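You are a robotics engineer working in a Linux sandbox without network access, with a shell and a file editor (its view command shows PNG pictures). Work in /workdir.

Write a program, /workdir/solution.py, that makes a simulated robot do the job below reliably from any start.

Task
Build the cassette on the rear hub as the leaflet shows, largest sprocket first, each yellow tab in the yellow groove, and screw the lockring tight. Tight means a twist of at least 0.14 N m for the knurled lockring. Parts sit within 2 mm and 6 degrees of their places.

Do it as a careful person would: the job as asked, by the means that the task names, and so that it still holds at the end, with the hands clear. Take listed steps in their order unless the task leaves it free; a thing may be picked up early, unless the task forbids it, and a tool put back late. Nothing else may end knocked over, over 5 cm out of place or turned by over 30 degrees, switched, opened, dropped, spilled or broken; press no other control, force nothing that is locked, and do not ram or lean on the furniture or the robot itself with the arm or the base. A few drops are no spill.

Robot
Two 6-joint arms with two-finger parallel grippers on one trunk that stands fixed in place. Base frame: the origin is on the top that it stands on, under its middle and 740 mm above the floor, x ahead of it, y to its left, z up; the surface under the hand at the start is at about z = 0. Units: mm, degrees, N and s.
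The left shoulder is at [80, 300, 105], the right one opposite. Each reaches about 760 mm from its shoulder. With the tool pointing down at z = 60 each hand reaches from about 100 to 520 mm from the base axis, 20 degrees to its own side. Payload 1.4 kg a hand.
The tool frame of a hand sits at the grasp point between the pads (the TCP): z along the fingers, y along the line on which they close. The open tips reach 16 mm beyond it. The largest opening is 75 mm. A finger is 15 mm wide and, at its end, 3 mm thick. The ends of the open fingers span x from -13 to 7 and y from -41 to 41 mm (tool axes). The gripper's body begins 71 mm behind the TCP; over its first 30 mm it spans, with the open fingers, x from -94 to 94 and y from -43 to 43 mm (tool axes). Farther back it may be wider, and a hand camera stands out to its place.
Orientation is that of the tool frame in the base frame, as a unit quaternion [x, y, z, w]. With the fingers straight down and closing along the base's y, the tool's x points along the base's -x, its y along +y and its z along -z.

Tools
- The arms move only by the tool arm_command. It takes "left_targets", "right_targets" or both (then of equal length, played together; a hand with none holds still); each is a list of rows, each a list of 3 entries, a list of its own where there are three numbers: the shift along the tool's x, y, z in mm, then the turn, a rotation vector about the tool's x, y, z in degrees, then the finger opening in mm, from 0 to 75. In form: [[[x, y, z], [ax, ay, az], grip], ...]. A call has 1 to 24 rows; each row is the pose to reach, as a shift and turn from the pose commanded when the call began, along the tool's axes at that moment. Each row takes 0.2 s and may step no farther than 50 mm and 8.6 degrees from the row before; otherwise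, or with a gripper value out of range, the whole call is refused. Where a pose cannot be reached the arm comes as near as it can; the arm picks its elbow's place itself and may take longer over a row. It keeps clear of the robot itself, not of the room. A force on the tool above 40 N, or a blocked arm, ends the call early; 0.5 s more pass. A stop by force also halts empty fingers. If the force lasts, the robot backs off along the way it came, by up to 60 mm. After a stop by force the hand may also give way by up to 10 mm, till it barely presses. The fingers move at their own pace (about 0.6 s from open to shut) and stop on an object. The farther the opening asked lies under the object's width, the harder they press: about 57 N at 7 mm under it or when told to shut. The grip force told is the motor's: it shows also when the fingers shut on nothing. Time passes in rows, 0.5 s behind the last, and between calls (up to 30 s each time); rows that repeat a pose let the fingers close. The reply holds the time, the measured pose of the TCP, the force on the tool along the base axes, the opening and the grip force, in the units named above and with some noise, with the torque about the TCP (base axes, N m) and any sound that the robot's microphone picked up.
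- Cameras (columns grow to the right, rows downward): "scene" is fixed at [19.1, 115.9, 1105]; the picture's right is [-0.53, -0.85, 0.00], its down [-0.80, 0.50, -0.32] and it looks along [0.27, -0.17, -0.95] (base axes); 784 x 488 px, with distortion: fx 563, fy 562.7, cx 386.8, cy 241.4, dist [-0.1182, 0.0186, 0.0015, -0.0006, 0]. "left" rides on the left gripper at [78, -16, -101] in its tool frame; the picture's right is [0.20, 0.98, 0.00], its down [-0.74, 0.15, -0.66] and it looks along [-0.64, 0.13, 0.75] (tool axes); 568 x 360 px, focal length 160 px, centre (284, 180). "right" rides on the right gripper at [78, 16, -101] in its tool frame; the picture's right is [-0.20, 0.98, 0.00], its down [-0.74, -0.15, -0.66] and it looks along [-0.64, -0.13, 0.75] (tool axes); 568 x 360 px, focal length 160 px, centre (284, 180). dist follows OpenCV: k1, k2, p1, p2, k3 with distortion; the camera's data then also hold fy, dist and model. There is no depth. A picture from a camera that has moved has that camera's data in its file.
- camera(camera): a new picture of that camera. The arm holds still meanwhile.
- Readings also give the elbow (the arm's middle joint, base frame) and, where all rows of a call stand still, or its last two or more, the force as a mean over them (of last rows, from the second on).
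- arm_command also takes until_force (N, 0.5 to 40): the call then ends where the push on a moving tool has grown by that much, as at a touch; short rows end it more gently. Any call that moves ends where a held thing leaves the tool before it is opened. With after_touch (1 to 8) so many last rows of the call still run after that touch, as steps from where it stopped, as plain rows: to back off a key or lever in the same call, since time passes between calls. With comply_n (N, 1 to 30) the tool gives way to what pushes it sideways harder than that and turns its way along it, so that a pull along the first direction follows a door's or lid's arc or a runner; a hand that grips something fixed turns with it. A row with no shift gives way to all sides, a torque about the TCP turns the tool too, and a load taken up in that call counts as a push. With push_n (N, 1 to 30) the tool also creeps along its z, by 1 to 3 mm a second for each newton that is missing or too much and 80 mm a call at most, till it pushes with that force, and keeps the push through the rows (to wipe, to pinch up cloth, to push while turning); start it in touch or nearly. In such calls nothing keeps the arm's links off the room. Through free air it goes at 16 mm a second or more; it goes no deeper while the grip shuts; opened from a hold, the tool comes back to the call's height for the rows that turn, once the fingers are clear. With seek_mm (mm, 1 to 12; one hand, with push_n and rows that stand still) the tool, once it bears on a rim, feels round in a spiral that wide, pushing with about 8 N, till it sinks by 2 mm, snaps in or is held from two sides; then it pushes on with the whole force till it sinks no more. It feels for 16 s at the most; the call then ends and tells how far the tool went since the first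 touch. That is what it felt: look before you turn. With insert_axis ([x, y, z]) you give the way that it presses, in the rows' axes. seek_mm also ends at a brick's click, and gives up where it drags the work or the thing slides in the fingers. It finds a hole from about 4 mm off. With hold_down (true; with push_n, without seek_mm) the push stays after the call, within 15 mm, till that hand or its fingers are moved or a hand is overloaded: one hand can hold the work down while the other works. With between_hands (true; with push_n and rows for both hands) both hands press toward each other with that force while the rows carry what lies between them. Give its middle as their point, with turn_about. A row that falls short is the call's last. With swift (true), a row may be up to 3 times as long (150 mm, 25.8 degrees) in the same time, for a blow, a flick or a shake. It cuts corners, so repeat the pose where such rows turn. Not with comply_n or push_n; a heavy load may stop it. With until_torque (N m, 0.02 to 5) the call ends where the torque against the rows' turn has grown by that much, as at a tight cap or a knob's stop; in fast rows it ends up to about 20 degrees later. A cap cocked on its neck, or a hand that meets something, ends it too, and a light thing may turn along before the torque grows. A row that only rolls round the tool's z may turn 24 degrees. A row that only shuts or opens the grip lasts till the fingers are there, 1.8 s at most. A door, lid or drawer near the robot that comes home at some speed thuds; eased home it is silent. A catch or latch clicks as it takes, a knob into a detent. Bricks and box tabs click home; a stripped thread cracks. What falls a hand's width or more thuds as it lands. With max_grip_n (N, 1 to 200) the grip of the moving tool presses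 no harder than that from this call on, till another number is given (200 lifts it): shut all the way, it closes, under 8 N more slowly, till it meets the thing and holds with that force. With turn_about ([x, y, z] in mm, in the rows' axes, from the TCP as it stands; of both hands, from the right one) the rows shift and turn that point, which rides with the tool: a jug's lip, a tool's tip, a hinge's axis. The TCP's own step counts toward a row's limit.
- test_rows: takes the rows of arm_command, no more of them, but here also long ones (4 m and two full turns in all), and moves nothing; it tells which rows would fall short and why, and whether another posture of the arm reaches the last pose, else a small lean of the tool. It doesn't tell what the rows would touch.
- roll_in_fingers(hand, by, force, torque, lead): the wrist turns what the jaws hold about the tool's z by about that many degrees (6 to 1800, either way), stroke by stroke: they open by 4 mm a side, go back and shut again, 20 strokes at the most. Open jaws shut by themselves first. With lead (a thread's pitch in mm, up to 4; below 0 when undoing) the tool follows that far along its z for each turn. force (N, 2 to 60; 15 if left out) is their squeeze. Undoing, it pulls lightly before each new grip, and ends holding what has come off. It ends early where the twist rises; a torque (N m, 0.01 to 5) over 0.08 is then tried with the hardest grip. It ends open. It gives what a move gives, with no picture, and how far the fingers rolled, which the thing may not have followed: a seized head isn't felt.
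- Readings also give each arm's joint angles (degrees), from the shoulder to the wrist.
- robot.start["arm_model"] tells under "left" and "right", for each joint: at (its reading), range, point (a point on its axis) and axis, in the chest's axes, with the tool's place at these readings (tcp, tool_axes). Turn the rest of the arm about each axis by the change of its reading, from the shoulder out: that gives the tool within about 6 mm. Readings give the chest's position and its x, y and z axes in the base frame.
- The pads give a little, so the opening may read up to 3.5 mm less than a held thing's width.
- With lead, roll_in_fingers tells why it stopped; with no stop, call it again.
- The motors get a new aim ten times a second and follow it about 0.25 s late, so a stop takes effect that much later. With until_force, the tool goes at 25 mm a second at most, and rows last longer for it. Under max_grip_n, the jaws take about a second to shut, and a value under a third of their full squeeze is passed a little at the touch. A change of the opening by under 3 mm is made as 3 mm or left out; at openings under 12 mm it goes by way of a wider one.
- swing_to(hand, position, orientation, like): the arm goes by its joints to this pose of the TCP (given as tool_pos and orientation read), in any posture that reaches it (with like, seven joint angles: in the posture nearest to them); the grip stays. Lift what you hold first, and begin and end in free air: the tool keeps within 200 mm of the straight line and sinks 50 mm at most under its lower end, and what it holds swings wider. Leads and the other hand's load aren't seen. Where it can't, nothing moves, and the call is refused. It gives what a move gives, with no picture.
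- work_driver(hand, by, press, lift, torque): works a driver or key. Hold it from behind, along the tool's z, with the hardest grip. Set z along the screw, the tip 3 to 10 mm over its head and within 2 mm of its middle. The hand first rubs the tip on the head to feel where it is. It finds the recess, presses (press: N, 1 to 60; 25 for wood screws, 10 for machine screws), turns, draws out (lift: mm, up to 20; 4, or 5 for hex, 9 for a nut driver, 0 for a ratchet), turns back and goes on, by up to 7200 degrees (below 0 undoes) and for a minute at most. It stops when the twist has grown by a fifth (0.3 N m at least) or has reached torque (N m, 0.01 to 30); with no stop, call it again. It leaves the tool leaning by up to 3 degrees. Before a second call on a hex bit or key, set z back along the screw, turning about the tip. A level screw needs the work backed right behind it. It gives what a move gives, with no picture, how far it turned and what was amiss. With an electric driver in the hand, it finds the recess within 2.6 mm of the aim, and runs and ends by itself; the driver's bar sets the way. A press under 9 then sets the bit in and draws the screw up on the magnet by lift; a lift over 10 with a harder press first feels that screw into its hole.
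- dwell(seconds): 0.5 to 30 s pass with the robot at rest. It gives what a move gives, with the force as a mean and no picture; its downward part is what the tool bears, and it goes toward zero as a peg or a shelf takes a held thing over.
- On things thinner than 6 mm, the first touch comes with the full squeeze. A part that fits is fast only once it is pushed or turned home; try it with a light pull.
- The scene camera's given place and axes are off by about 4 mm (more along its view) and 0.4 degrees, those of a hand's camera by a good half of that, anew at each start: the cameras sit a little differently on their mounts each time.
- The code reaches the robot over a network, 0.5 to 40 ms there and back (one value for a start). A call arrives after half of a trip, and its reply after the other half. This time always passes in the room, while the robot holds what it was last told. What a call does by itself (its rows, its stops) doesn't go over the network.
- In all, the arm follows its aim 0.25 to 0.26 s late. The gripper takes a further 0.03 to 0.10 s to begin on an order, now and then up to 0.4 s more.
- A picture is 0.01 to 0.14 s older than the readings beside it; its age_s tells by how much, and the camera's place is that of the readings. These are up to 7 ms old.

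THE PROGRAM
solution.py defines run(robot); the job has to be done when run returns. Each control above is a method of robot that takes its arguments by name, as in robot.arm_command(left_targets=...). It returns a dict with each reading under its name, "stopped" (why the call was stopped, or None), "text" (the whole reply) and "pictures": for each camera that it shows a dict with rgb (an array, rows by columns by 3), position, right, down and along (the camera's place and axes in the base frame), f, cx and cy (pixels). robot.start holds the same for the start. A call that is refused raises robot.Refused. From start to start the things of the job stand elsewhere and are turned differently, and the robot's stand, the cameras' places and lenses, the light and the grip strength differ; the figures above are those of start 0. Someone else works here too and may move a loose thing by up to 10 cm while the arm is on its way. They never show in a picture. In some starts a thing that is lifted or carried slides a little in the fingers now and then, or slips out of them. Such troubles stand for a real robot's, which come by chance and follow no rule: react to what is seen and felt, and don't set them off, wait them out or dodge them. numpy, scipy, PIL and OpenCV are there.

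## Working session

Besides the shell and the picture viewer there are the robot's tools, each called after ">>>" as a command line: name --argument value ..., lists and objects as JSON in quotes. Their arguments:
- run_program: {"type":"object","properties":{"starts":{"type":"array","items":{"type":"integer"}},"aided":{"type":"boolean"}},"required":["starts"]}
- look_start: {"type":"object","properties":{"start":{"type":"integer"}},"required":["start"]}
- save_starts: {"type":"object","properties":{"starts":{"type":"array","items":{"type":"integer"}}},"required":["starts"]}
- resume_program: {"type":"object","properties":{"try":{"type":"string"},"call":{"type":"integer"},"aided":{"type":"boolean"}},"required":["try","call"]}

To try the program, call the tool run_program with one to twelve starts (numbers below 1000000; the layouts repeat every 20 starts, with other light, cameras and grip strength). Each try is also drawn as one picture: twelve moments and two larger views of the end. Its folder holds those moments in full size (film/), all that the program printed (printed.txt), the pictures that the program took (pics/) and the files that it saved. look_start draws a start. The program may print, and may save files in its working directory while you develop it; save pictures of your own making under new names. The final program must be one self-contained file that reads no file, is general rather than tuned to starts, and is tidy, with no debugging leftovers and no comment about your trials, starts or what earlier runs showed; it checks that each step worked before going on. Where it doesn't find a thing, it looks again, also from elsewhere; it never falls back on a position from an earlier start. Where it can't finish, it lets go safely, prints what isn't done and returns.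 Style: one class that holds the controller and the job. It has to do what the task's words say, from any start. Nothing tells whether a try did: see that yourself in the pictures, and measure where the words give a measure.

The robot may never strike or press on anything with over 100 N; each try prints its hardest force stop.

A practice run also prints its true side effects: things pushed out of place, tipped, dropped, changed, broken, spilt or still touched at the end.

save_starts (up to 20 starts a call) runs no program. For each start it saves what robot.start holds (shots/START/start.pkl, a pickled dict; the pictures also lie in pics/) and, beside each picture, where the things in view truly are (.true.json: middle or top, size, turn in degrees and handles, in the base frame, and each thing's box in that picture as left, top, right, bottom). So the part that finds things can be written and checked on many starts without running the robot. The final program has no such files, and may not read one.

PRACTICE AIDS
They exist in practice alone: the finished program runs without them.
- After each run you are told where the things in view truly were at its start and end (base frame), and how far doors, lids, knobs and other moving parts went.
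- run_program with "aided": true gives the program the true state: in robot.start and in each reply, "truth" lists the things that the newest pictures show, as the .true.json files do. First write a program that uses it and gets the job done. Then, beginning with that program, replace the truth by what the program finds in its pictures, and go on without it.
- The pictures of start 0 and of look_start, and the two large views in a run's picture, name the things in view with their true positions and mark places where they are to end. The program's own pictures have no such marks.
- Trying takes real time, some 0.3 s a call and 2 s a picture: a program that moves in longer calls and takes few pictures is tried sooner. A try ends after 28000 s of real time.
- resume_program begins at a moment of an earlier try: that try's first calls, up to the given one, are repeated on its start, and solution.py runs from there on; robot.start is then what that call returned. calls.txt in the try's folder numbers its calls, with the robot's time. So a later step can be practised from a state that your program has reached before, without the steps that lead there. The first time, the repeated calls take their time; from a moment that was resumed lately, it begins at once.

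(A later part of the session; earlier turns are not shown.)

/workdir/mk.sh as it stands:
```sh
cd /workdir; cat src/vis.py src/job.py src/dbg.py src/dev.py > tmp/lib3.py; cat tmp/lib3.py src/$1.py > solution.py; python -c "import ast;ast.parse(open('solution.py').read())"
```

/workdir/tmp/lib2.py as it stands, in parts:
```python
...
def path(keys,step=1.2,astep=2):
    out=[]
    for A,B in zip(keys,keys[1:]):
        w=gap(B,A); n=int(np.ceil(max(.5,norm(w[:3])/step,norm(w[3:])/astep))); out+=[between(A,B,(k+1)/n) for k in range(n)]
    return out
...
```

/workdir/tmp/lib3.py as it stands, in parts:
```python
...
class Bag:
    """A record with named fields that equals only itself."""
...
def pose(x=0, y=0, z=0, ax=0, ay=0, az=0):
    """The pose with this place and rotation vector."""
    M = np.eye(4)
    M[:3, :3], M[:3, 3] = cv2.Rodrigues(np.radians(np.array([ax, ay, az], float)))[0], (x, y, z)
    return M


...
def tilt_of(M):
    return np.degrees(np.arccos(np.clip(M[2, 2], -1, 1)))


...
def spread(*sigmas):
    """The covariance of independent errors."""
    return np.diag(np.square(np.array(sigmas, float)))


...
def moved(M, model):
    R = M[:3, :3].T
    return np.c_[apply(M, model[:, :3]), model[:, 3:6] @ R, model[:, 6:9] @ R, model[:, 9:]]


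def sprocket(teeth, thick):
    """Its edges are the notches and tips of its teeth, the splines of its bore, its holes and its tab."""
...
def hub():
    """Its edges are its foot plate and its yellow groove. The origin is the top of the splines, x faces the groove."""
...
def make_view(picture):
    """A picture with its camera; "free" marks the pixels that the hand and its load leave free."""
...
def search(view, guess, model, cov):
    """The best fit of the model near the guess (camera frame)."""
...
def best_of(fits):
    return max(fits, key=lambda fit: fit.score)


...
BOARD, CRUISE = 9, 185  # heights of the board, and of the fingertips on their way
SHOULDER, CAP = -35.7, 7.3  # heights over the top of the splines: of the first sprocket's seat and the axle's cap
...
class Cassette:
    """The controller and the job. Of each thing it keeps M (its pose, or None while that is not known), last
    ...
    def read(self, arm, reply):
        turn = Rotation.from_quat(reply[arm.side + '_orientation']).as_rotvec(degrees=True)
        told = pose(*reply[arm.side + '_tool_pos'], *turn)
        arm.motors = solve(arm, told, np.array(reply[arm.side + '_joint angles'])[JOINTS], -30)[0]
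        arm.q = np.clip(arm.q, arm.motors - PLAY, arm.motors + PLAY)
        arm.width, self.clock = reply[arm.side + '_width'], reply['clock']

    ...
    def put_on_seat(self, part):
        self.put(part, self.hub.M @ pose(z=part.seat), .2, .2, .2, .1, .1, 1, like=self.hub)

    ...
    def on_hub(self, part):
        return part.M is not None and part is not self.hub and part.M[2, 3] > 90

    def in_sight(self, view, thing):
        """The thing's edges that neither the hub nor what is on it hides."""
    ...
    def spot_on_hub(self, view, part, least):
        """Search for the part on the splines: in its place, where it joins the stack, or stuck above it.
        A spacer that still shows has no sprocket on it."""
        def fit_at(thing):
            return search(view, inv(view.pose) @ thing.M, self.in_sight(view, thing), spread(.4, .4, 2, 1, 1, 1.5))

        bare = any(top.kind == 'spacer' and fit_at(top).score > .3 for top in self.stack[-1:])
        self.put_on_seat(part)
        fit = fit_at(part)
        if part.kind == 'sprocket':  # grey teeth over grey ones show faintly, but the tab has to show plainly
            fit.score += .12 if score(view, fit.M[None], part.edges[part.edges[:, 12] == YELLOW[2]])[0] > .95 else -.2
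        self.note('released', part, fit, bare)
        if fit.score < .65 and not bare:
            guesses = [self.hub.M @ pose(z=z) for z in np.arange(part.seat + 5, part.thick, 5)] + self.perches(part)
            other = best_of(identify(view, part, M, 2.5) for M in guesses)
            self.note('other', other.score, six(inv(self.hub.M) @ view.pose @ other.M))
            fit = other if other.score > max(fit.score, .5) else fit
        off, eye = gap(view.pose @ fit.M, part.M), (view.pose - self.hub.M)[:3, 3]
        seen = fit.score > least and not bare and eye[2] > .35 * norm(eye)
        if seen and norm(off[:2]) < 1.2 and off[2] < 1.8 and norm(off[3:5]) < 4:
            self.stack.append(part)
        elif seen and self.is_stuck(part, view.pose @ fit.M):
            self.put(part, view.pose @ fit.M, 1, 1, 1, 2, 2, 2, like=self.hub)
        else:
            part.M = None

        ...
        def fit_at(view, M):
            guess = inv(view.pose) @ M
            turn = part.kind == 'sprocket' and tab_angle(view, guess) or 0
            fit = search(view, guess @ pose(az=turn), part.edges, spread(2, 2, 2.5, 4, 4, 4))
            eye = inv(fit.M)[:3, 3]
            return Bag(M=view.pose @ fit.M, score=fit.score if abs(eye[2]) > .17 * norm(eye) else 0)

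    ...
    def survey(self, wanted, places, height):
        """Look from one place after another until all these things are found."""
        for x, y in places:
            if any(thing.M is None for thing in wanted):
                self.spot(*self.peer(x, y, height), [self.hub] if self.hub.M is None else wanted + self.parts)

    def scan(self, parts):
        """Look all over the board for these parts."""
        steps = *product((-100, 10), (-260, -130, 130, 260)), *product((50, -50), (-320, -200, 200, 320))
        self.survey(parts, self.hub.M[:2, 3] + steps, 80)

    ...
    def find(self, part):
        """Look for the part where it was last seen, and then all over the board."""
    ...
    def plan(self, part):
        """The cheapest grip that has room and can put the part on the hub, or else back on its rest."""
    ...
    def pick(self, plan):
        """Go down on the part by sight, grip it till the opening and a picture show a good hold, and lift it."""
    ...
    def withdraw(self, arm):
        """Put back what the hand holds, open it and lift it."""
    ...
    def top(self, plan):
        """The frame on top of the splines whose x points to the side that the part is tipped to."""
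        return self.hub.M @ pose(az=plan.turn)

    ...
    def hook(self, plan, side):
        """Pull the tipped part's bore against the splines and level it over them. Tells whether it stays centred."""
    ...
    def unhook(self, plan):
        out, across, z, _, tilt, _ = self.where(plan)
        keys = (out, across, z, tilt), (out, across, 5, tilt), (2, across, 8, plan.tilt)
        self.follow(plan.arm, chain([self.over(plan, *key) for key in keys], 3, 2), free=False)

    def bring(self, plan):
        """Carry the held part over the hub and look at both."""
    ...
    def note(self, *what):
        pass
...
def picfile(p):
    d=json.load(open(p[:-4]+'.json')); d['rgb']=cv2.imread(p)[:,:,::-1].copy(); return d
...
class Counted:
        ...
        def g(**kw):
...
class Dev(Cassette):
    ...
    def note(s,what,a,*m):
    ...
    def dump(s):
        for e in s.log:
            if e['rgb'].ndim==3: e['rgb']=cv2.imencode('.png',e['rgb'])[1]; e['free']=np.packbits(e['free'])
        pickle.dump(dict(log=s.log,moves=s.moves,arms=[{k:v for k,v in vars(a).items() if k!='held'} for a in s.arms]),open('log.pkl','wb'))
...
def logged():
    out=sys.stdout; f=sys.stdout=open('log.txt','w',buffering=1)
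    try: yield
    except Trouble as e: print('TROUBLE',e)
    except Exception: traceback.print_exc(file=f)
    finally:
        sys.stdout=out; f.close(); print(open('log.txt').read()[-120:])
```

```bash
cd /workdir; python - <<'PY'
s=open('src/job.py').read()
def rep(a,b,n=1):
    global s
    assert s.count(a)==n,(a,s.count(a)); s=s.replace(a,b)
rep('''        A spacer that still shows has no sprocket on it."""''','''        A sprocket is not there if the spacer under it still shows, or the sprocket under it shows better."""''')
rep('''        bare = any(top.kind == 'spacer' and fit_at(top).score > .3 for top in self.stack[-1:])
        self.put_on_seat(part)
        fit = fit_at(part)
''','''        under = {top.kind: fit_at(top).score for top in self.stack[-1:] if part.kind == 'sprocket'}
        self.put_on_seat(part)
        fit = fit_at(part)
        bare = under.get('spacer', 0) > .3 or 'sprocket' in under and fit.score < max(under['sprocket'] + .04, .48)
''')
open('src/job.py','w').write(s)
PY
sh mk.sh y2; cat > tmp/t12b.py <<'PY'
import sys; sys.path.insert(0,'tmp')
from lib3 import *
from multiprocessing import Pool
P12,P14,P16,P22=sprocket(12,4.3),sprocket(14,1.8),sprocket(16,1.8),sprocket(22,1.8)
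def vis(view,H,M,part,extra=[]):
    c=Bag(hub=Bag(M=H),parts=extra,on_hub=lambda p:True); part.M=M
    return Cassette.in_sight(c,view,part)
def one(d):
    t=[int(l.split()[0]) for l in open(d+'/printed.txt') if '12-tooth sprocket is in' in l]
    if not t: return None
    C=[l.split() for l in open(d+'/calls.txt')]; cam=[float(c[1]) for c in C if c[3]=='camera']
    F=sorted([f for f in glob.glob(d+'/pics/*.png') if '/000_' not in f],key=lambda f:int(f.split('/')[-1].split('_')[0]))
    f=F[int(np.argmin(abs(np.array(cam)-t[0])))]; v=make_view(picfile(f)); k=int(d.split('start')[1])%20
    sh={0:(0,0),3:(0,0),8:(0,0),19:(0,0),1:(0,100),9:(0,100),11:(0,100),17:(0,100),2:(0,150),4:(-50,100),18:(-50,100),13:(-50,-50)}.get(k,(0,50))
    H=pose(351+sh[0],-130+sh[1],140.8,az=180); v.free[200:]=0
    rows=[]
    for i,n in enumerate(range(28,14,-2)):
        p=sprocket(n,1.8); z=-33.9+4.3*i; ex=[Bag(radius=sprocket(n-2,1.8).radius,M=H@pose(z=z+4.3))]
        rows.append(moved(pose(z=z),vis(v,H,H@pose(z=z),p,ex)))
    rows.append(vis(v,H,H,hub()) if 0 else np.zeros((0,14)))
    hb=hub(); hb.M=H; c=Bag(hub=hb,parts=[Bag(radius=59,M=H@pose(z=-33.9))],on_hub=lambda p:True); rows.append(Cassette.in_sight(c,v,hb))
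    best=best_of(search(v,inv(v.pose)@H@pose(x,y,z),np.vstack(rows),spread(5,5,4,3,3,3)) for x in(-8,0,8) for y in(-8,0,8) for z in (-5,5))
    v.pose=H@inv(best.M); r=[best.score]
    for part,z in (P12,.5),(P14,-3.8):
        M=H@pose(z=z); g=search(v,inv(v.pose)@M,vis(v,H,M,part),spread(.4,.4,2,1,1,1.5)); r+=[g.score,g.step[2]]
    return d[5:],f.split('/')[-1],r
for x in Pool(4).map(one,sorted(glob.glob('runs/063_start*')+glob.glob('runs/057_start*'))):
    if x: print(x[0],x[1],'stack %.2f | 12T %.2f dz %.1f | 14T %.2f dz %.1f'%tuple(x[2]))
PY
timeout 560 python tmp/t12b.py
```

```text
057_start208 1282_right.png stack 0.71 | 12T 0.81 dz -0.1 | 14T 0.55 dz -0.3
057_start209 675_left.png stack 0.56 | 12T 0.75 dz -0.2 | 14T 0.48 dz -0.6
057_start210 788_right.png stack 0.64 | 12T 0.73 dz -0.2 | 14T 0.51 dz -0.3
057_start211 692_left.png stack 0.52 | 12T 0.71 dz -0.3 | 14T 0.43 dz -0.1
057_start212 1057_right.png stack 0.67 | 12T 0.70 dz -0.4 | 14T 0.57 dz -0.6
057_start213 1013_right.png stack 0.74 | 12T 0.89 dz -7.6 | 14T 0.89 dz -2.6
057_start214 656_right.png stack 0.63 | 12T 0.68 dz -0.4 | 14T 0.39 dz 2.0
057_start215 681_right.png stack 0.64 | 12T 0.68 dz -0.2 | 14T 0.46 dz -0.6
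057_start216 627_right.png stack 0.65 | 12T 0.74 dz -0.3 | 14T 0.48 dz 0.4
057_start217 816_right.png stack 0.59 | 12T 0.66 dz -0.3 | 14T 0.42 dz -0.2
057_start219 665_right.png stack 0.63 | 12T 0.73 dz -0.0 | 14T 0.47 dz 3.7
063_start220 738_right.png stack 0.55 | 12T 0.62 dz -0.3 | 14T 0.43 dz -0.2
063_start221 655_right.png stack 0.63 | 12T 0.66 dz -0.0 | 14T 0.46 dz -0.3
063_start222 684_left.png stack 0.63 | 12T 0.73 dz -0.4 | 14T 0.46 dz -0.6
063_start223 673_right.png stack 0.59 | 12T 0.67 dz -0.2 | 14T 0.48 dz -0.3
063_start224 675_left.png stack 0.58 | 12T 0.72 dz -0.2 | 14T 0.41 dz 2.0
063_start225 1188_right.png stack 0.62 | 12T 0.73 dz -0.1 | 14T 0.52 dz -0.2
063_start226 949_right.png stack 0.66 | 12T 0.73 dz -0.1 | 14T 0.53 dz -0.2
063_start227 733_right.png stack 0.58 | 12T 0.63 dz -0.2 | 14T 0.38 dz 7.0
063_start232 740_right.png stack 0.64 | 12T 0.55 dz 1.6 | 14T 0.45 dz 5.7
063_start233 748_right.png stack 0.57 | 12T 0.67 dz -0.4 | 14T 0.41 dz 0.9
063_start237 811_left.png stack 0.64 | 12T 0.75 dz -0.2 | 14T 0.44 dz -0.2
063_start238 675_left.png stack 0.64 | 12T 0.73 dz -0.2 | 14T 0.48 dz -0.0
```

```bash
cd /workdir; python - <<'PY'
s=open('src/job.py').read()
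a="or 'sprocket' in under and fit.score < max(under['sprocket'] + .04, .48)\n"
assert a in s
s=s.replace(a,"or under.get('sprocket', -1) > fit.score - .04\n")
open('src/job.py','w').write(s)
PY
sh mk.sh y2; timeout 500 python tmp/mock.py | tail -3; cat tmp/mock.py | head -50; sed -n 1,60p src/vis.py; sed -n 300,352p src/vis.py
```

```text
 strokes 84 14; stroke 2268 z9.1 T0.61 [];898 s: the lockring is in its place.
The cassette is built and the lockring is tight.
DONE 693
import sys,time,os; sys.path.insert(0,'tmp')
from lib3 import *
class R:
    Refused=KeyError
    def __init__(s): s.start=pickle.load(open('shots/0/start.pkl','rb')); s.w={'left':75,'right':75}; s.obj=0
    def test_rows(s,**k): return dict(text='')
    def arm_command(s,**k):
        side='left' if 'left_targets' in k else 'right'; a=c.arms[side=='right']; rows=k[side+'_targets']; assert 0<len(rows)<25
        P=np.eye(4)
        for r in rows:
            Q=pose(*r[0],*r[1]); d=six(inv(P)@Q); assert norm(d[:3])<50 and norm(d[3:])<8.6,d; P=Q; assert 0<=r[2]<=75
        M=forward(a,a.aim)[0]@P; q=solve(a,M,a.aim,-30)[0]; q=np.clip(a.motors,q-FRICTION,q+FRICTION); q[5]=a.motors[5] if len(rows)==3 and a.grip==0 else q[5]; M=forward(a,q)[0]; g=rows[-1][2]
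        w=max(g,s.obj-1) if g<s.obj-5 else g
        return {'clock':c.robot.n*1.3,'stopped':None,'text':'',side+'_tool_pos':M[:3,3],side+'_orientation':Rotation.from_matrix(M[:3,:3]).as_quat(),side+'_joint angles':np.insert(q,2,0),side+'_width':w,side+'_wrist_torque':[0,0,np.random.rand()*.4],side+'_ft_force':[0,0,0]}
class Mk(Dev):
    def look(s,arm,target=None): s.robot.n+=1; s.log.append(dict(tag='')); return Bag(found=s.things)
    def pick(s,plan): s.robot.r.obj=plan.width; Dev.pick(s,plan)
    def spot_on_hub(s,v,p,least):
        if p.kind=='spacer' and not hasattr(s,'once'): s.once=1; s.put(p,s.hub.M@pose(z=-9),0,0,0,0,0,0)
        else: s.put(p,s.hub.M@pose(z=p.seat),0,0,0,0,0,0); s.stack.append(p); print()
    def save(s,t): pass
    def hook(s,p,side): Dev.hook(s,p,side); return True
    def spot(s,arm,v,things):
        for t in things: t.M=t.home
B={28:(425,185,-82),26:(428,-448,-104),24:(435,40,-85),22:(438,-310,-73),20:(285,200,-99),18:(295,-465,-78),16:(310,85,-96),14:(320,-358,-106),12:(320,-8,-80)}
c=Mk(Counted(R())); sx,sy=0,100
c.hub.home=pose(350+sx,-130+sy,140.8,az=180); k=0
for t in c.parts:
    if t.kind=='sprocket': x,y,a=B[int(t.name[:2])]; t.home=pose(x+sx,y+sy,t.rest,az=a-90)
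    elif t.kind=='spacer': t.home=pose(226+sx,94-75*k+sy,t.rest); k+=1
    else: t.home=pose(328+sx,-266+sy,t.rest)
c.robot.truth=[]; c.build(); print('DONE',c.robot.n)
"""Builds a cassette on a rear hub, largest sprocket first, and screws the lockring tight.

The hand cameras find the hub and the parts by fitting edge models to their pictures. Every fit also corrects the belief
of where the soft arms are. Each part is picked up, hooked onto the splines at a tilt and let down, and a picture has to
show it in its place before the next one is taken. The lockring is turned in strokes till it withstands the wrist.
Units are mm, degrees, N and N m; poses are 4 x 4 matrices.
"""
from itertools import product

import cv2
import numpy as np
from numpy.linalg import inv, norm
from scipy.spatial.transform import Rotation


class Bag:
    """A record with named fields that equals only itself."""

    def __init__(self, **fields):
        vars(self).update(fields)


# Poses.


def rvec(M):
    return np.degrees(Rotation.from_matrix(M[:3, :3]).as_rotvec())


def pose(x=0, y=0, z=0, ax=0, ay=0, az=0):
    """The pose with this place and rotation vector."""
    M = np.eye(4)
    M[:3, :3], M[:3, 3] = cv2.Rodrigues(np.radians(np.array([ax, ay, az], float)))[0], (x, y, z)
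    return M


def six(M):
    return np.r_[M[:3, 3], rvec(M)]


def apply(M, P):
    return np.asarray(P) @ M[:3, :3].T + M[:3, 3]


def gap(goal, M):
    """From M to the goal: shift and turn along the base's axes."""
    return np.r_[goal[:3, 3] - M[:3, 3], rvec(goal @ inv(M))]


def nudged(M, step):
    return pose(*M[:3, 3] + step[:3], *step[3:]) @ pose(0, 0, 0, *rvec(M))


def bearing(v):
    return np.degrees(np.arctan2(v[1], v[0]))


def yaw_of(M):
    return bearing([M[0, 0] + M[1, 1], M[1, 0] - M[0, 1]])

    for radii, way in product(thing.probes, circle(1, 20)[:, :2]):
        inner, outer = (tuple(-(r * way / cell).round().astype(int)) for r in radii)
        both = np.roll(free, inner, (0, 1)) & np.roll(free, outer, (0, 1))
        total += (4 * (np.roll(tint, inner, (0, 1)) - np.roll(tint, outer, (0, 1)))).clip(-1, 1) * both
        known += both
    merit, poses = cv2.GaussianBlur(total / np.maximum(known, 15 * len(thing.probes)), (0, 0), .7) * (X < far), []
    while len(poses) < count and merit.max() > .3:
        k = np.unravel_index(merit.argmax(), merit.shape)
        merit[np.hypot(X - X[k], Y - Y[k]) < 25] = 0
        poses.append(pose(X[k], Y[k], thing.rest))
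    return poses


def fallen(view, thing, M):
    """Poses along the line of sight to M in which the part lies on the table or on the board, flat or propped up."""
    eye, height = view.pose[:3, 3], min(thing.rest - BOARD, thing.thick * (2 if thing.kind == 'lockring' else 1))
    for floor, tilt, a in [(0, 0, 0), (BOARD, 0, 0), *product([BOARD], (7, 14, 21), range(0, 360, 45))]:
        z = floor + height + thing.radius * np.sin(np.radians(tilt))
        yield pose(*eye + (M[:3, 3] - eye) * (z - eye[2]) / (M[2, 3] - eye[2]), az=a) @ pose(ay=tilt) @ pose(az=-a)


def identify_hub(view, thing, M):
    """Fit the hub's square plate at a candidate's place. The groove, or an earlier look, tells which side is which."""
    plate, groove = thing.edges[thing.edges[:, 10] < 0], thing.edges[thing.edges[:, 10] > 0]
    guess, grid = inv(view.pose) @ M, product(range(-12, 13, 6), range(-12, 13, 6), range(0, 90, 4))
    guess = max((guess @ pose(x, y, az=a) for x, y, a in grid), key=lambda T: score(view, T[None], plate, 3)[0])
    guess = search(view, guess @ pose(z=-121), moved(pose(z=121), plate), spread(4, 4, 6, 3, 3, 3)).M @ pose(z=121)
    if thing.last is not None:
        turn = 90 * round(yaw_of(inv(view.pose @ guess) @ thing.last) / 90)
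        return search(view, guess @ pose(az=turn), plate, spread(3, 3, 3, 1, 1, 1))
    fits = [search(view, guess @ pose(az=a), thing.edges, spread(3, 3, 3, 1, 1, 1)) for a in range(0, 360, 90)]
    for fit in fits:
        marks = [score(view, fit.M[None], rows)[0] + .1 for rows in (groove, groove[:12], groove[12:24])]
        fit.score = min(fit.score, *marks) * (abs(bearing(inv(fit.M)[:3, 3])) < 80)
    return best_of(fits)


def identify(view, thing, M, loose):
    """Fit the thing at a candidate's place; the score is low unless its outline and its yellow mark agree too."""
    if thing.kind == 'hub':
        return identify_hub(view, thing, M)
    guess = inv(view.pose) @ M
    if thing.kind == 'sprocket':
        guess = guess @ pose(az=tab_angle(view, guess) or 0)
    ray = np.r_[inv(guess)[:3, 3], 0, 0, 0]
    fit = search(view, guess, thing.edges, spread(2, 2, loose, loose, loose, 2.5) + 1e-4 * np.outer(ray, ray))
    fit.score = min(fit.score, score(view, fit.M[None], thing.edges[:len(thing.edges) // 2], 1)[0])
    if thing.kind == 'sprocket':
        angle = tab_angle(view, fit.M)
        fit.score *= angle is not None and abs(angle) < 6
    else:
        fit.score -= .12  # a plain ring fits more easily than teeth do
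    return fit
```

```bash
cd /workdir; cat > src/y17.py <<'PY'
import os
CAP_CALLS=350
VARIANTS=dict(A=(20,0,1),B=(20,0,-1),C=(20,30,1),D=(-20,0,1),E=(60,0,1))
class T(Dev):
    def grips(s,part):
        turn,lean,_=VARIANTS[s.v]
        return [p for p in Dev.grips(s,part) if p.way[1]==turn and 180-tilt_of(p.grip)>lean-1]
    def save(s,t): pass
def run(robot):
    k=int(os.getcwd().split('start')[-1])
    with logged():
        c=T(Counted(robot)); part=c.parts[0]; part.seat=SHOULDER+1.8
        try:
            c.survey([c.hub], product((300, 230, 370), (-130, 130, 0, -280, 280)), CRUISE); c.scan(c.parts[:1])
            for n in range(10):
                c.v='ABCDE'[(n+k)%5]
                if c.robot.n>300: break
                try:
                    for a in c.arms: c.withdraw(a)
                    if part.M is None: c.find(part)
                    if c.on_hub(part): break
                    part.tried=[]; plan=c.plan(part); print('\nV'+c.v,end=' '); c.note('plan',part,plan)
                    if not plan.direct: continue
                    c.pick(plan); c.bring(plan); ok=c.hook(plan,VARIANTS[c.v][2]); print(' RESULT',c.v,int(ok),end=''); c.unhook(plan)
                except Trouble as e: print(' trouble',e,end='')
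        finally: c.dump()
PY
sh mk.sh y17
```

```text
(no output)
```

>>> run_program --starts '[105,106,107,125,126,12,10,14]' --aided true

```text
start 105: the program ran to its end; ended at 420 s after 307 calls; force stops 0; side effects: cog is still touched; picture: runs/064_start105/film.png
truly, at the start (base frame, mm): twenty eight tooth sprocket middle [425.0, 235.0, 17.0], turned -82.0 degrees; twenty six tooth sprocket middle [428.0, -398.0, 17.0], turned -104.0 degrees; cassette spacer middle [226.0, 69.0, 17.0], turned -90.0 degrees; twenty four tooth sprocket middle [435.0, 90.0, 17.0], turned -85.0 degrees; cassette spacer middle [226.0, -6.0, 17.0], turned -90.0 degrees; twenty two tooth sprocket middle [438.0, -260.0, 17.0], turned -73.0 degrees; cassette spacer middle [226.0, -81.0, 17.0], turned -90.0 degrees; twenty tooth sprocket middle [285.0, 250.0, 17.0], turned -99.0 degrees; cassette spacer middle [226.0, -156.0, 17.0], turned -90.0 degrees; eighteen tooth sprocket middle [295.0, -415.0, 17.0], turned -78.0 degrees; cassette spacer middle [226.0, -231.0, 17.0], turned -90.0 degrees; sixteen tooth sprocket middle [310.0, 135.0, 17.0], turned -96.0 degrees; cassette spacer middle [226.0, -306.0, 17.0], turned -90.0 degrees; fourteen tooth sprocket middle [320.0, -308.0, 17.0], turned -106.0 degrees; twelve tooth sprocket middle [320.0, 42.0, 18.0], turned -80.0 degrees; knurled lockring middle [331.0, -186.0, 15.0], turned -20.0 degrees
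truly, at the end (base frame, mm): twenty eight tooth sprocket middle [349.0, -79.0, 148.0], turned -88.0 degrees; twenty six tooth sprocket middle [428.0, -398.0, 17.0], turned -104.0 degrees; cassette spacer middle [226.0, 69.0, 17.0], turned -90.0 degrees; twenty four tooth sprocket middle [435.0, 90.0, 17.0], turned -85.0 degrees; cassette spacer middle [226.0, -6.0, 17.0], turned -90.0 degrees; twenty two tooth sprocket middle [438.0, -260.0, 17.0], turned -73.0 degrees; cassette spacer middle [226.0, -81.0, 17.0], turned -90.0 degrees; twenty tooth sprocket middle [285.0, 250.0, 17.0], turned -99.0 degrees; cassette spacer middle [226.0, -156.0, 17.0], turned -90.0 degrees; eighteen tooth sprocket middle [295.0, -415.0, 17.0], turned -78.0 degrees; cassette spacer middle [226.0, -231.0, 17.0], turned -90.0 degrees; sixteen tooth sprocket middle [310.0, 135.0, 17.0], turned -96.0 degrees; cassette spacer middle [226.0, -306.0, 17.0], turned -90.0 degrees; fourteen tooth sprocket middle [320.0, -308.0, 17.0], turned -106.0 degrees; knurled lockring middle [331.0, -186.0, 15.0], turned -20.0 degrees; rear hub middle [351.0, -80.0, 79.0], turned -90.0 degrees
 -1.3 p1.5; level -0.9 -0.3 1.0 0.6 5.8; level -1.3 -0.6 1.2 0.4 4.6; hooked -1.3 -0.6 1.2 0.4 4.6 -0.1 p0.8; RESULT B 0

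start 106: the program ran to its end; ended at 440 s after 309 calls; force stops 0; side effects: cog is still touched; picture: runs/064_start106/film.png
truly, at the start (base frame, mm): twenty eight tooth sprocket middle [425.0, 235.0, 17.0], turned -82.0 degrees; cassette spacer middle [226.0, 144.0, 17.0], turned -90.0 degrees; twenty six tooth sprocket middle [428.0, -398.0, 17.0], turned -104.0 degrees; cassette spacer middle [226.0, 69.0, 17.0], turned -90.0 degrees; twenty four tooth sprocket middle [435.0, 90.0, 17.0], turned -85.0 degrees; cassette spacer middle [226.0, -6.0, 17.0], turned -90.0 degrees; twenty two tooth sprocket middle [438.0, -260.0, 17.0], turned -73.0 degrees; cassette spacer middle [226.0, -81.0, 17.0], turned -90.0 degrees; twenty tooth sprocket middle [285.0, 250.0, 17.0], turned -99.0 degrees; cassette spacer middle [226.0, -156.0, 17.0], turned -90.0 degrees; eighteen tooth sprocket middle [295.0, -415.0, 17.0], turned -78.0 degrees; cassette spacer middle [226.0, -231.0, 17.0], turned -90.0 degrees; sixteen tooth sprocket middle [310.0, 135.0, 17.0], turned -96.0 degrees; cassette spacer middle [226.0, -306.0, 17.0], turned -90.0 degrees; fourteen tooth sprocket middle [320.0, -308.0, 17.0], turned -106.0 degrees; twelve tooth sprocket middle [320.0, 42.0, 18.0], turned -80.0 degrees
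truly, at the end (base frame, mm): twenty eight tooth sprocket middle [350.0, -78.0, 148.0], turned -88.0 degrees; cassette spacer middle [226.0, 144.0, 17.0], turned -90.0 degrees; twenty six tooth sprocket middle [428.0, -398.0, 17.0], turned -104.0 degrees; cassette spacer middle [226.0, 69.0, 17.0], turned -90.0 degrees; twenty four tooth sprocket middle [435.0, 90.0, 17.0], turned -85.0 degrees; cassette spacer middle [226.0, -6.0, 17.0], turned -90.0 degrees; twenty two tooth sprocket middle [438.0, -260.0, 17.0], turned -73.0 degrees; cassette spacer middle [226.0, -81.0, 17.0], turned -90.0 degrees; twenty tooth sprocket middle [285.0, 250.0, 17.0], turned -99.0 degrees; cassette spacer middle [226.0, -156.0, 17.0], turned -90.0 degrees; eighteen tooth sprocket middle [295.0, -415.0, 17.0], turned -78.0 degrees; cassette spacer middle [226.0, -231.0, 17.0], turned -90.0 degrees; sixteen tooth sprocket middle [310.0, 135.0, 17.0], turned -96.0 degrees; cassette spacer middle [226.0, -306.0, 17.0], turned -90.0 degrees; fourteen tooth sprocket middle [320.0, -308.0, 17.0], turned -106.0 degrees; twelve tooth sprocket middle [320.0, 43.0, 18.0], turned -80.0 degrees
 -1.3 p1.9; level -1.0 -0.6 1.3 -2.7 6.7; level -8.3 -1.0 3.1 0.5 7.8; hooked -8.3 -1.0 3.1 0.5 7.8 0.5 p1.6; RESULT C 0

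start 107: the program ran to its end; ended at 437 s after 301 calls; force stops 0; side effects: cog is still touched; picture: runs/064_start107/film.png
truly, at the start (base frame, mm): twenty eight tooth sprocket middle [425.0, 235.0, 17.0], turned -82.0 degrees; cassette spacer middle [226.0, 144.0, 17.0], turned -90.0 degrees; twenty six tooth sprocket middle [428.0, -398.0, 17.0], turned -104.0 degrees; cassette spacer middle [226.0, 69.0, 17.0], turned -90.0 degrees; twenty four tooth sprocket middle [435.0, 90.0, 17.0], turned -85.0 degrees; cassette spacer middle [226.0, -6.0, 17.0], turned -90.0 degrees; twenty two tooth sprocket middle [438.0, -260.0, 17.0], turned -73.0 degrees; cassette spacer middle [226.0, -81.0, 17.0], turned -90.0 degrees; twenty tooth sprocket middle [285.0, 250.0, 17.0], turned -99.0 degrees; cassette spacer middle [226.0, -156.0, 17.0], turned -90.0 degrees; eighteen tooth sprocket middle [295.0, -415.0, 17.0], turned -78.0 degrees; cassette spacer middle [226.0, -231.0, 17.0], turned -90.0 degrees; sixteen tooth sprocket middle [310.0, 135.0, 17.0], turned -96.0 degrees; cassette spacer middle [226.0, -306.0, 17.0], turned -90.0 degrees; fourteen tooth sprocket middle [320.0, -308.0, 17.0], turned -106.0 degrees; twelve tooth sprocket middle [320.0, 42.0, 18.0], turned -80.0 degrees
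truly, at the end (base frame, mm): twenty eight tooth sprocket middle [350.0, -77.0, 150.0], turned -91.0 degrees; cassette spacer middle [226.0, 144.0, 17.0], turned -90.0 degrees; twenty six tooth sprocket middle [428.0, -398.0, 17.0], turned -104.0 degrees; cassette spacer middle [226.0, 69.0, 17.0], turned -90.0 degrees; twenty four tooth sprocket middle [435.0, 90.0, 17.0], turned -85.0 degrees; cassette spacer middle [226.0, -6.0, 17.0], turned -90.0 degrees; twenty two tooth sprocket middle [438.0, -260.0, 17.0], turned -73.0 degrees; cassette spacer middle [226.0, -81.0, 17.0], turned -90.0 degrees; twenty tooth sprocket middle [285.0, 250.0, 17.0], turned -99.0 degrees; cassette spacer middle [226.0, -156.0, 17.0], turned -90.0 degrees; eighteen tooth sprocket middle [295.0, -415.0, 17.0], turned -78.0 degrees; cassette spacer middle [226.0, -231.0, 17.0], turned -90.0 degrees; sixteen tooth sprocket middle [310.0, 135.0, 17.0], turned -96.0 degrees; cassette spacer middle [226.0, -306.0, 17.0], turned -90.0 degrees; fourteen tooth sprocket middle [320.0, -308.0, 17.0], turned -106.0 degrees; twelve tooth sprocket middle [320.0, 43.0, 18.0], turned -80.0 degrees
.0, 0)];
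VD #270 28 l38,-20; g -1.2 p2.1; level -0.6 0.3 1.4 -1.1 7.4; hooked -0.6 0.3 1.4 -1.1 7.4 0.1 p2.2; RESULT D 1

start 125: the program ran to its end; ended at 448 s after 323 calls; force stops 0; side effects: cog is still touched; picture: runs/064_start125/film.png
truly, at the start (base frame, mm): twenty eight tooth sprocket middle [425.0, 235.0, 17.0], turned -82.0 degrees; cassette spacer middle [226.0, 144.0, 17.0], turned -90.0 degrees; twenty six tooth sprocket middle [428.0, -398.0, 17.0], turned -104.0 degrees; cassette spacer middle [226.0, 69.0, 17.0], turned -90.0 degrees; twenty four tooth sprocket middle [435.0, 90.0, 17.0], turned -85.0 degrees; cassette spacer middle [226.0, -6.0, 17.0], turned -90.0 degrees; twenty two tooth sprocket middle [438.0, -260.0, 17.0], turned -73.0 degrees; cassette spacer middle [226.0, -81.0, 17.0], turned -90.0 degrees; twenty tooth sprocket middle [285.0, 250.0, 17.0], turned -99.0 degrees; cassette spacer middle [226.0, -156.0, 17.0], turned -90.0 degrees; eighteen tooth sprocket middle [295.0, -415.0, 17.0], turned -78.0 degrees; cassette spacer middle [226.0, -231.0, 17.0], turned -90.0 degrees; sixteen tooth sprocket middle [310.0, 135.0, 17.0], turned -96.0 degrees; cassette spacer middle [226.0, -306.0, 17.0], turned -90.0 degrees; fourteen tooth sprocket middle [320.0, -308.0, 17.0], turned -106.0 degrees; twelve tooth sprocket middle [320.0, 42.0, 18.0], turned -80.0 degrees
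truly, at the end (base frame, mm): twenty eight tooth sprocket middle [349.0, -76.0, 148.0], turned -88.0 degrees; cassette spacer middle [226.0, 144.0, 17.0], turned -90.0 degrees; twenty six tooth sprocket middle [428.0, -398.0, 17.0], turned -104.0 degrees; cassette spacer middle [226.0, 69.0, 17.0], turned -90.0 degrees; twenty four tooth sprocket middle [435.0, 90.0, 17.0], turned -85.0 degrees; cassette spacer middle [226.0, -6.0, 17.0], turned -90.0 degrees; twenty two tooth sprocket middle [438.0, -260.0, 17.0], turned -73.0 degrees; cassette spacer middle [226.0, -81.0, 17.0], turned -90.0 degrees; twenty tooth sprocket middle [285.0, 250.0, 17.0], turned -99.0 degrees; cassette spacer middle [226.0, -156.0, 17.0], turned -90.0 degrees; eighteen tooth sprocket middle [295.0, -415.0, 17.0], turned -78.0 degrees; cassette spacer middle [226.0, -231.0, 17.0], turned -90.0 degrees; cassette spacer middle [226.0, -306.0, 17.0], turned -90.0 degrees; fourteen tooth sprocket middle [320.0, -308.0, 17.0], turned -106.0 degrees; twelve tooth sprocket middle [320.0, 43.0, 18.0], turned -80.0 degrees; knurled lockring middle [331.0, -186.0, 15.0], turned -20.0 degrees
g -1.2 p2.3; level -0.7 0.0 0.6 -0.2 6.9; level -8.3 -2.3 2.5 0.1 7.3; hooked -8.3 -2.3 2.5 0.1 7.3 0.3 p1.9; RESULT B 0

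start 126: the program ran to its end; ended at 442 s after 321 calls; force stops 0; side effects: none; picture: runs/064_start126/film.png
truly, at the start (base frame, mm): twenty eight tooth sprocket middle [425.0, 235.0, 17.0], turned -82.0 degrees; cassette spacer middle [226.0, 144.0, 17.0], turned -90.0 degrees; twenty six tooth sprocket middle [428.0, -398.0, 17.0], turned -104.0 degrees; cassette spacer middle [226.0, 69.0, 17.0], turned -90.0 degrees; twenty four tooth sprocket middle [435.0, 90.0, 17.0], turned -85.0 degrees; cassette spacer middle [226.0, -6.0, 17.0], turned -90.0 degrees; twenty two tooth sprocket middle [438.0, -260.0, 17.0], turned -73.0 degrees; cassette spacer middle [226.0, -81.0, 17.0], turned -90.0 degrees; twenty tooth sprocket middle [285.0, 250.0, 17.0], turned -99.0 degrees; cassette spacer middle [226.0, -156.0, 17.0], turned -90.0 degrees; eighteen tooth sprocket middle [295.0, -415.0, 17.0], turned -78.0 degrees; cassette spacer middle [226.0, -231.0, 17.0], turned -90.0 degrees; sixteen tooth sprocket middle [310.0, 135.0, 17.0], turned -96.0 degrees; cassette spacer middle [226.0, -306.0, 17.0], turned -90.0 degrees; fourteen tooth sprocket middle [320.0, -308.0, 17.0], turned -106.0 degrees; twelve tooth sprocket middle [320.0, 42.0, 18.0], turned -80.0 degrees
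truly, at the end (base frame, mm): twenty eight tooth sprocket middle [428.0, 238.0, 17.0], turned -83.0 degrees; cassette spacer middle [226.0, 144.0, 17.0], turned -90.0 degrees; twenty six tooth sprocket middle [428.0, -398.0, 17.0], turned -104.0 degrees; cassette spacer middle [226.0, 69.0, 17.0], turned -90.0 degrees; twenty four tooth sprocket middle [435.0, 90.0, 17.0], turned -85.0 degrees; cassette spacer middle [226.0, -6.0, 17.0], turned -90.0 degrees; twenty two tooth sprocket middle [438.0, -260.0, 17.0], turned -73.0 degrees; cassette spacer middle [226.0, -81.0, 17.0], turned -90.0 degrees; twenty tooth sprocket middle [285.0, 250.0, 17.0], turned -99.0 degrees; cassette spacer middle [226.0, -156.0, 17.0], turned -90.0 degrees; eighteen tooth sprocket middle [295.0, -415.0, 17.0], turned -78.0 degrees; cassette spacer middle [226.0, -231.0, 17.0], turned -90.0 degrees; sixteen tooth sprocket middle [310.0, 135.0, 17.0], turned -96.0 degrees; cassette spacer middle [226.0, -306.0, 17.0], turned -90.0 degrees; fourteen tooth sprocket middle [320.0, -308.0, 17.0], turned -106.0 degrees; twelve tooth sprocket middle [320.0, 43.0, 18.0], turned -80.0 degrees
0)];
VD #303 28 l36,-20; g -1.4 p1.9; STOP 321 the held thing left the tool; the ; trouble it slipped out of the fingers

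start 12: the program ran to its end; ended at 464 s after 324 calls; force stops 0; side effects: cog is still touched; picture: runs/064_start12/film.png
truly, at the start (base frame, mm): twenty eight tooth sprocket middle [425.0, 235.0, 17.0], turned -82.0 degrees; cassette spacer middle [226.0, 144.0, 17.0], turned -90.0 degrees; twenty six tooth sprocket middle [428.0, -398.0, 17.0], turned -104.0 degrees; cassette spacer middle [226.0, 69.0, 17.0], turned -90.0 degrees; twenty four tooth sprocket middle [435.0, 90.0, 17.0], turned -85.0 degrees; cassette spacer middle [226.0, -6.0, 17.0], turned -90.0 degrees; twenty two tooth sprocket middle [438.0, -260.0, 17.0], turned -73.0 degrees; cassette spacer middle [226.0, -81.0, 17.0], turned -90.0 degrees; twenty tooth sprocket middle [285.0, 250.0, 17.0], turned -99.0 degrees; cassette spacer middle [226.0, -156.0, 17.0], turned -90.0 degrees; eighteen tooth sprocket middle [295.0, -415.0, 17.0], turned -78.0 degrees; cassette spacer middle [226.0, -231.0, 17.0], turned -90.0 degrees; sixteen tooth sprocket middle [310.0, 135.0, 17.0], turned -96.0 degrees; cassette spacer middle [226.0, -306.0, 17.0], turned -90.0 degrees; fourteen tooth sprocket middle [320.0, -308.0, 17.0], turned -106.0 degrees; twelve tooth sprocket middle [320.0, 42.0, 18.0], turned -80.0 degrees
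truly, at the end (base frame, mm): twenty eight tooth sprocket middle [350.0, -75.0, 147.0], turned -91.0 degrees; cassette spacer middle [226.0, 144.0, 17.0], turned -90.0 degrees; twenty six tooth sprocket middle [428.0, -398.0, 17.0], turned -104.0 degrees; cassette spacer middle [226.0, 69.0, 17.0], turned -90.0 degrees; twenty four tooth sprocket middle [435.0, 90.0, 17.0], turned -85.0 degrees; cassette spacer middle [226.0, -6.0, 17.0], turned -90.0 degrees; twenty two tooth sprocket middle [438.0, -260.0, 17.0], turned -73.0 degrees; cassette spacer middle [226.0, -81.0, 17.0], turned -90.0 degrees; twenty tooth sprocket middle [285.0, 250.0, 17.0], turned -99.0 degrees; cassette spacer middle [226.0, -156.0, 17.0], turned -90.0 degrees; eighteen tooth sprocket middle [295.0, -415.0, 17.0], turned -78.0 degrees; cassette spacer middle [226.0, -231.0, 17.0], turned -90.0 degrees; cassette spacer middle [226.0, -306.0, 17.0], turned -90.0 degrees; fourteen tooth sprocket middle [320.0, -308.0, 17.0], turned -106.0 degrees; twelve tooth sprocket middle [320.0, 43.0, 18.0], turned -80.0 degrees; knurled lockring middle [299.0, -209.0, 15.0], turned 161.0 degrees
g -1.4 p1.7; level -0.9 -0.2 1.7 0.2 7.2; level -3.8 -1.5 2.6 0.6 8.0; hooked -3.8 -1.5 2.6 0.6 8.0 0.2 p1.6; RESULT D 0

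start 10: the program ran to its end; ended at 439 s after 311 calls; force stops 0; side effects: cog is still touched; picture: runs/064_start10/film.png
truly, at the start (base frame, mm): twenty eight tooth sprocket middle [425.0, 235.0, 17.0], turned -82.0 degrees; cassette spacer middle [226.0, 144.0, 17.0], turned -90.0 degrees; twenty six tooth sprocket middle [428.0, -398.0, 17.0], turned -104.0 degrees; cassette spacer middle [226.0, 69.0, 17.0], turned -90.0 degrees; twenty four tooth sprocket middle [435.0, 90.0, 17.0], turned -85.0 degrees; cassette spacer middle [226.0, -6.0, 17.0], turned -90.0 degrees; twenty two tooth sprocket middle [438.0, -260.0, 17.0], turned -73.0 degrees; cassette spacer middle [226.0, -81.0, 17.0], turned -90.0 degrees; twenty tooth sprocket middle [285.0, 250.0, 17.0], turned -99.0 degrees; cassette spacer middle [226.0, -156.0, 17.0], turned -90.0 degrees; eighteen tooth sprocket middle [295.0, -415.0, 17.0], turned -78.0 degrees; cassette spacer middle [226.0, -231.0, 17.0], turned -90.0 degrees; sixteen tooth sprocket middle [310.0, 135.0, 17.0], turned -96.0 degrees; cassette spacer middle [226.0, -306.0, 17.0], turned -90.0 degrees; fourteen tooth sprocket middle [320.0, -308.0, 17.0], turned -106.0 degrees; twelve tooth sprocket middle [320.0, 42.0, 18.0], turned -80.0 degrees
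truly, at the end (base frame, mm): twenty eight tooth sprocket middle [349.0, -78.0, 147.0], turned -88.0 degrees; twenty six tooth sprocket middle [428.0, -398.0, 17.0], turned -104.0 degrees; cassette spacer middle [226.0, 69.0, 17.0], turned -90.0 degrees; twenty four tooth sprocket middle [435.0, 90.0, 17.0], turned -85.0 degrees; cassette spacer middle [226.0, -6.0, 17.0], turned -90.0 degrees; twenty two tooth sprocket middle [438.0, -260.0, 17.0], turned -73.0 degrees; cassette spacer middle [226.0, -81.0, 17.0], turned -90.0 degrees; twenty tooth sprocket middle [285.0, 250.0, 17.0], turned -99.0 degrees; cassette spacer middle [226.0, -156.0, 17.0], turned -90.0 degrees; eighteen tooth sprocket middle [295.0, -415.0, 17.0], turned -78.0 degrees; cassette spacer middle [226.0, -231.0, 17.0], turned -90.0 degrees; sixteen tooth sprocket middle [310.0, 135.0, 17.0], turned -96.0 degrees; cassette spacer middle [226.0, -306.0, 17.0], turned -90.0 degrees; fourteen tooth sprocket middle [320.0, -308.0, 17.0], turned -106.0 degrees; twelve tooth sprocket middle [320.0, 43.0, 18.0], turned -80.0 degrees; knurled lockring middle [320.0, -205.0, 15.0], turned -90.0 degrees
g -1.3 p2.0; level -1.3 -1.1 1.9 0.1 6.7; level -8.4 -2.3 3.0 0.4 7.1; hooked -8.4 -2.3 3.0 0.4 7.1 0.7 p1.4; RESULT B 0

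start 14: the program ran to its end; ended at 486 s after 332 calls; force stops 0; side effects: cog is still touched; picture: runs/064_start14/film.png
truly, at the start (base frame, mm): twenty eight tooth sprocket middle [425.0, 235.0, 17.0], turned -82.0 degrees; cassette spacer middle [226.0, 144.0, 17.0], turned -90.0 degrees; twenty six tooth sprocket middle [428.0, -398.0, 17.0], turned -104.0 degrees; cassette spacer middle [226.0, 69.0, 17.0], turned -90.0 degrees; twenty four tooth sprocket middle [435.0, 90.0, 17.0], turned -85.0 degrees; cassette spacer middle [226.0, -6.0, 17.0], turned -90.0 degrees; twenty two tooth sprocket middle [438.0, -260.0, 17.0], turned -73.0 degrees; cassette spacer middle [226.0, -81.0, 17.0], turned -90.0 degrees; twenty tooth sprocket middle [285.0, 250.0, 17.0], turned -99.0 degrees; cassette spacer middle [226.0, -156.0, 17.0], turned -90.0 degrees; eighteen tooth sprocket middle [295.0, -415.0, 17.0], turned -78.0 degrees; cassette spacer middle [226.0, -231.0, 17.0], turned -90.0 degrees; sixteen tooth sprocket middle [310.0, 135.0, 17.0], turned -96.0 degrees; cassette spacer middle [226.0, -306.0, 17.0], turned -90.0 degrees; fourteen tooth sprocket middle [320.0, -308.0, 17.0], turned -106.0 degrees; twelve tooth sprocket middle [320.0, 42.0, 18.0], turned -80.0 degrees
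truly, at the end (base frame, mm): twenty eight tooth sprocket middle [350.0, -79.0, 147.0], turned -88.0 degrees; twenty six tooth sprocket middle [428.0, -398.0, 17.0], turned -104.0 degrees; cassette spacer middle [226.0, 69.0, 17.0], turned -90.0 degrees; twenty four tooth sprocket middle [435.0, 90.0, 17.0], turned -85.0 degrees; cassette spacer middle [226.0, -6.0, 17.0], turned -90.0 degrees; twenty two tooth sprocket middle [438.0, -260.0, 17.0], turned -73.0 degrees; cassette spacer middle [226.0, -81.0, 17.0], turned -90.0 degrees; twenty tooth sprocket middle [285.0, 250.0, 17.0], turned -99.0 degrees; cassette spacer middle [226.0, -156.0, 17.0], turned -90.0 degrees; eighteen tooth sprocket middle [295.0, -415.0, 17.0], turned -78.0 degrees; cassette spacer middle [226.0, -231.0, 17.0], turned -90.0 degrees; sixteen tooth sprocket middle [310.0, 135.0, 17.0], turned -96.0 degrees; cassette spacer middle [226.0, -306.0, 17.0], turned -90.0 degrees; fourteen tooth sprocket middle [320.0, -308.0, 17.0], turned -106.0 degrees; knurled lockring middle [290.0, -180.0, 15.0], turned -103.0 degrees; rear hub middle [351.0, -80.0, 79.0], turned -90.0 degrees
1.0, 0)];
VB #306 28 l26,20; g -1.4 p1.4; level -0.5 -0.5 1.3 0.1 6.0; hooked -0.5 -0.5 1.3 0.1 6.0 0.0 p1.2; RESULT B 1
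```

```bash
cd /workdir; cat runs/064_*/log.txt | grep -o "RESULT . ." | sort | uniq -c; ls runs | tail -15; cat src/y17.py
```

```text
      8 RESULT A 0
      4 RESULT A 1
      8 RESULT B 0
      6 RESULT B 1
      9 RESULT C 0
      2 RESULT C 1
      4 RESULT D 0
      5 RESULT D 1
      7 RESULT E 0
      2 RESULT E 1
063_start225
063_start226
063_start227
063_start232
063_start233
063_start237
063_start238
064_start10
064_start105
064_start106
064_start107
064_start12
064_start125
064_start126
064_start14
import os
CAP_CALLS=350
VARIANTS=dict(A=(20,0,1),B=(20,0,-1),C=(20,30,1),D=(-20,0,1),E=(60,0,1))
class T(Dev):
    def grips(s,part):
        turn,lean,_=VARIANTS[s.v]
        return [p for p in Dev.grips(s,part) if p.way[1]==turn and 180-tilt_of(p.grip)>lean-1]
    def save(s,t): pass
def run(robot):
    k=int(os.getcwd().split('start')[-1])
    with logged():
        c=T(Counted(robot)); part=c.parts[0]; part.seat=SHOULDER+1.8
        try:
            c.survey([c.hub], product((300, 230, 370), (-130, 130, 0, -280, 280)), CRUISE); c.scan(c.parts[:1])
            for n in range(10):
                c.v='ABCDE'[(n+k)%5]
                if c.robot.n>300: break
                try:
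                    for a in c.arms: c.withdraw(a)
                    if part.M is None: c.find(part)
                    if c.on_hub(part): break
                    part.tried=[]; plan=c.plan(part); print('\nV'+c.v,end=' '); c.note('plan',part,plan)
                    if not plan.direct: continue
                    c.pick(plan); c.bring(plan); ok=c.hook(plan,VARIANTS[c.v][2]); print(' RESULT',c.v,int(ok),end=''); c.unhook(plan)
                except Trouble as e: print(' trouble',e,end='')
        finally: c.dump()
```

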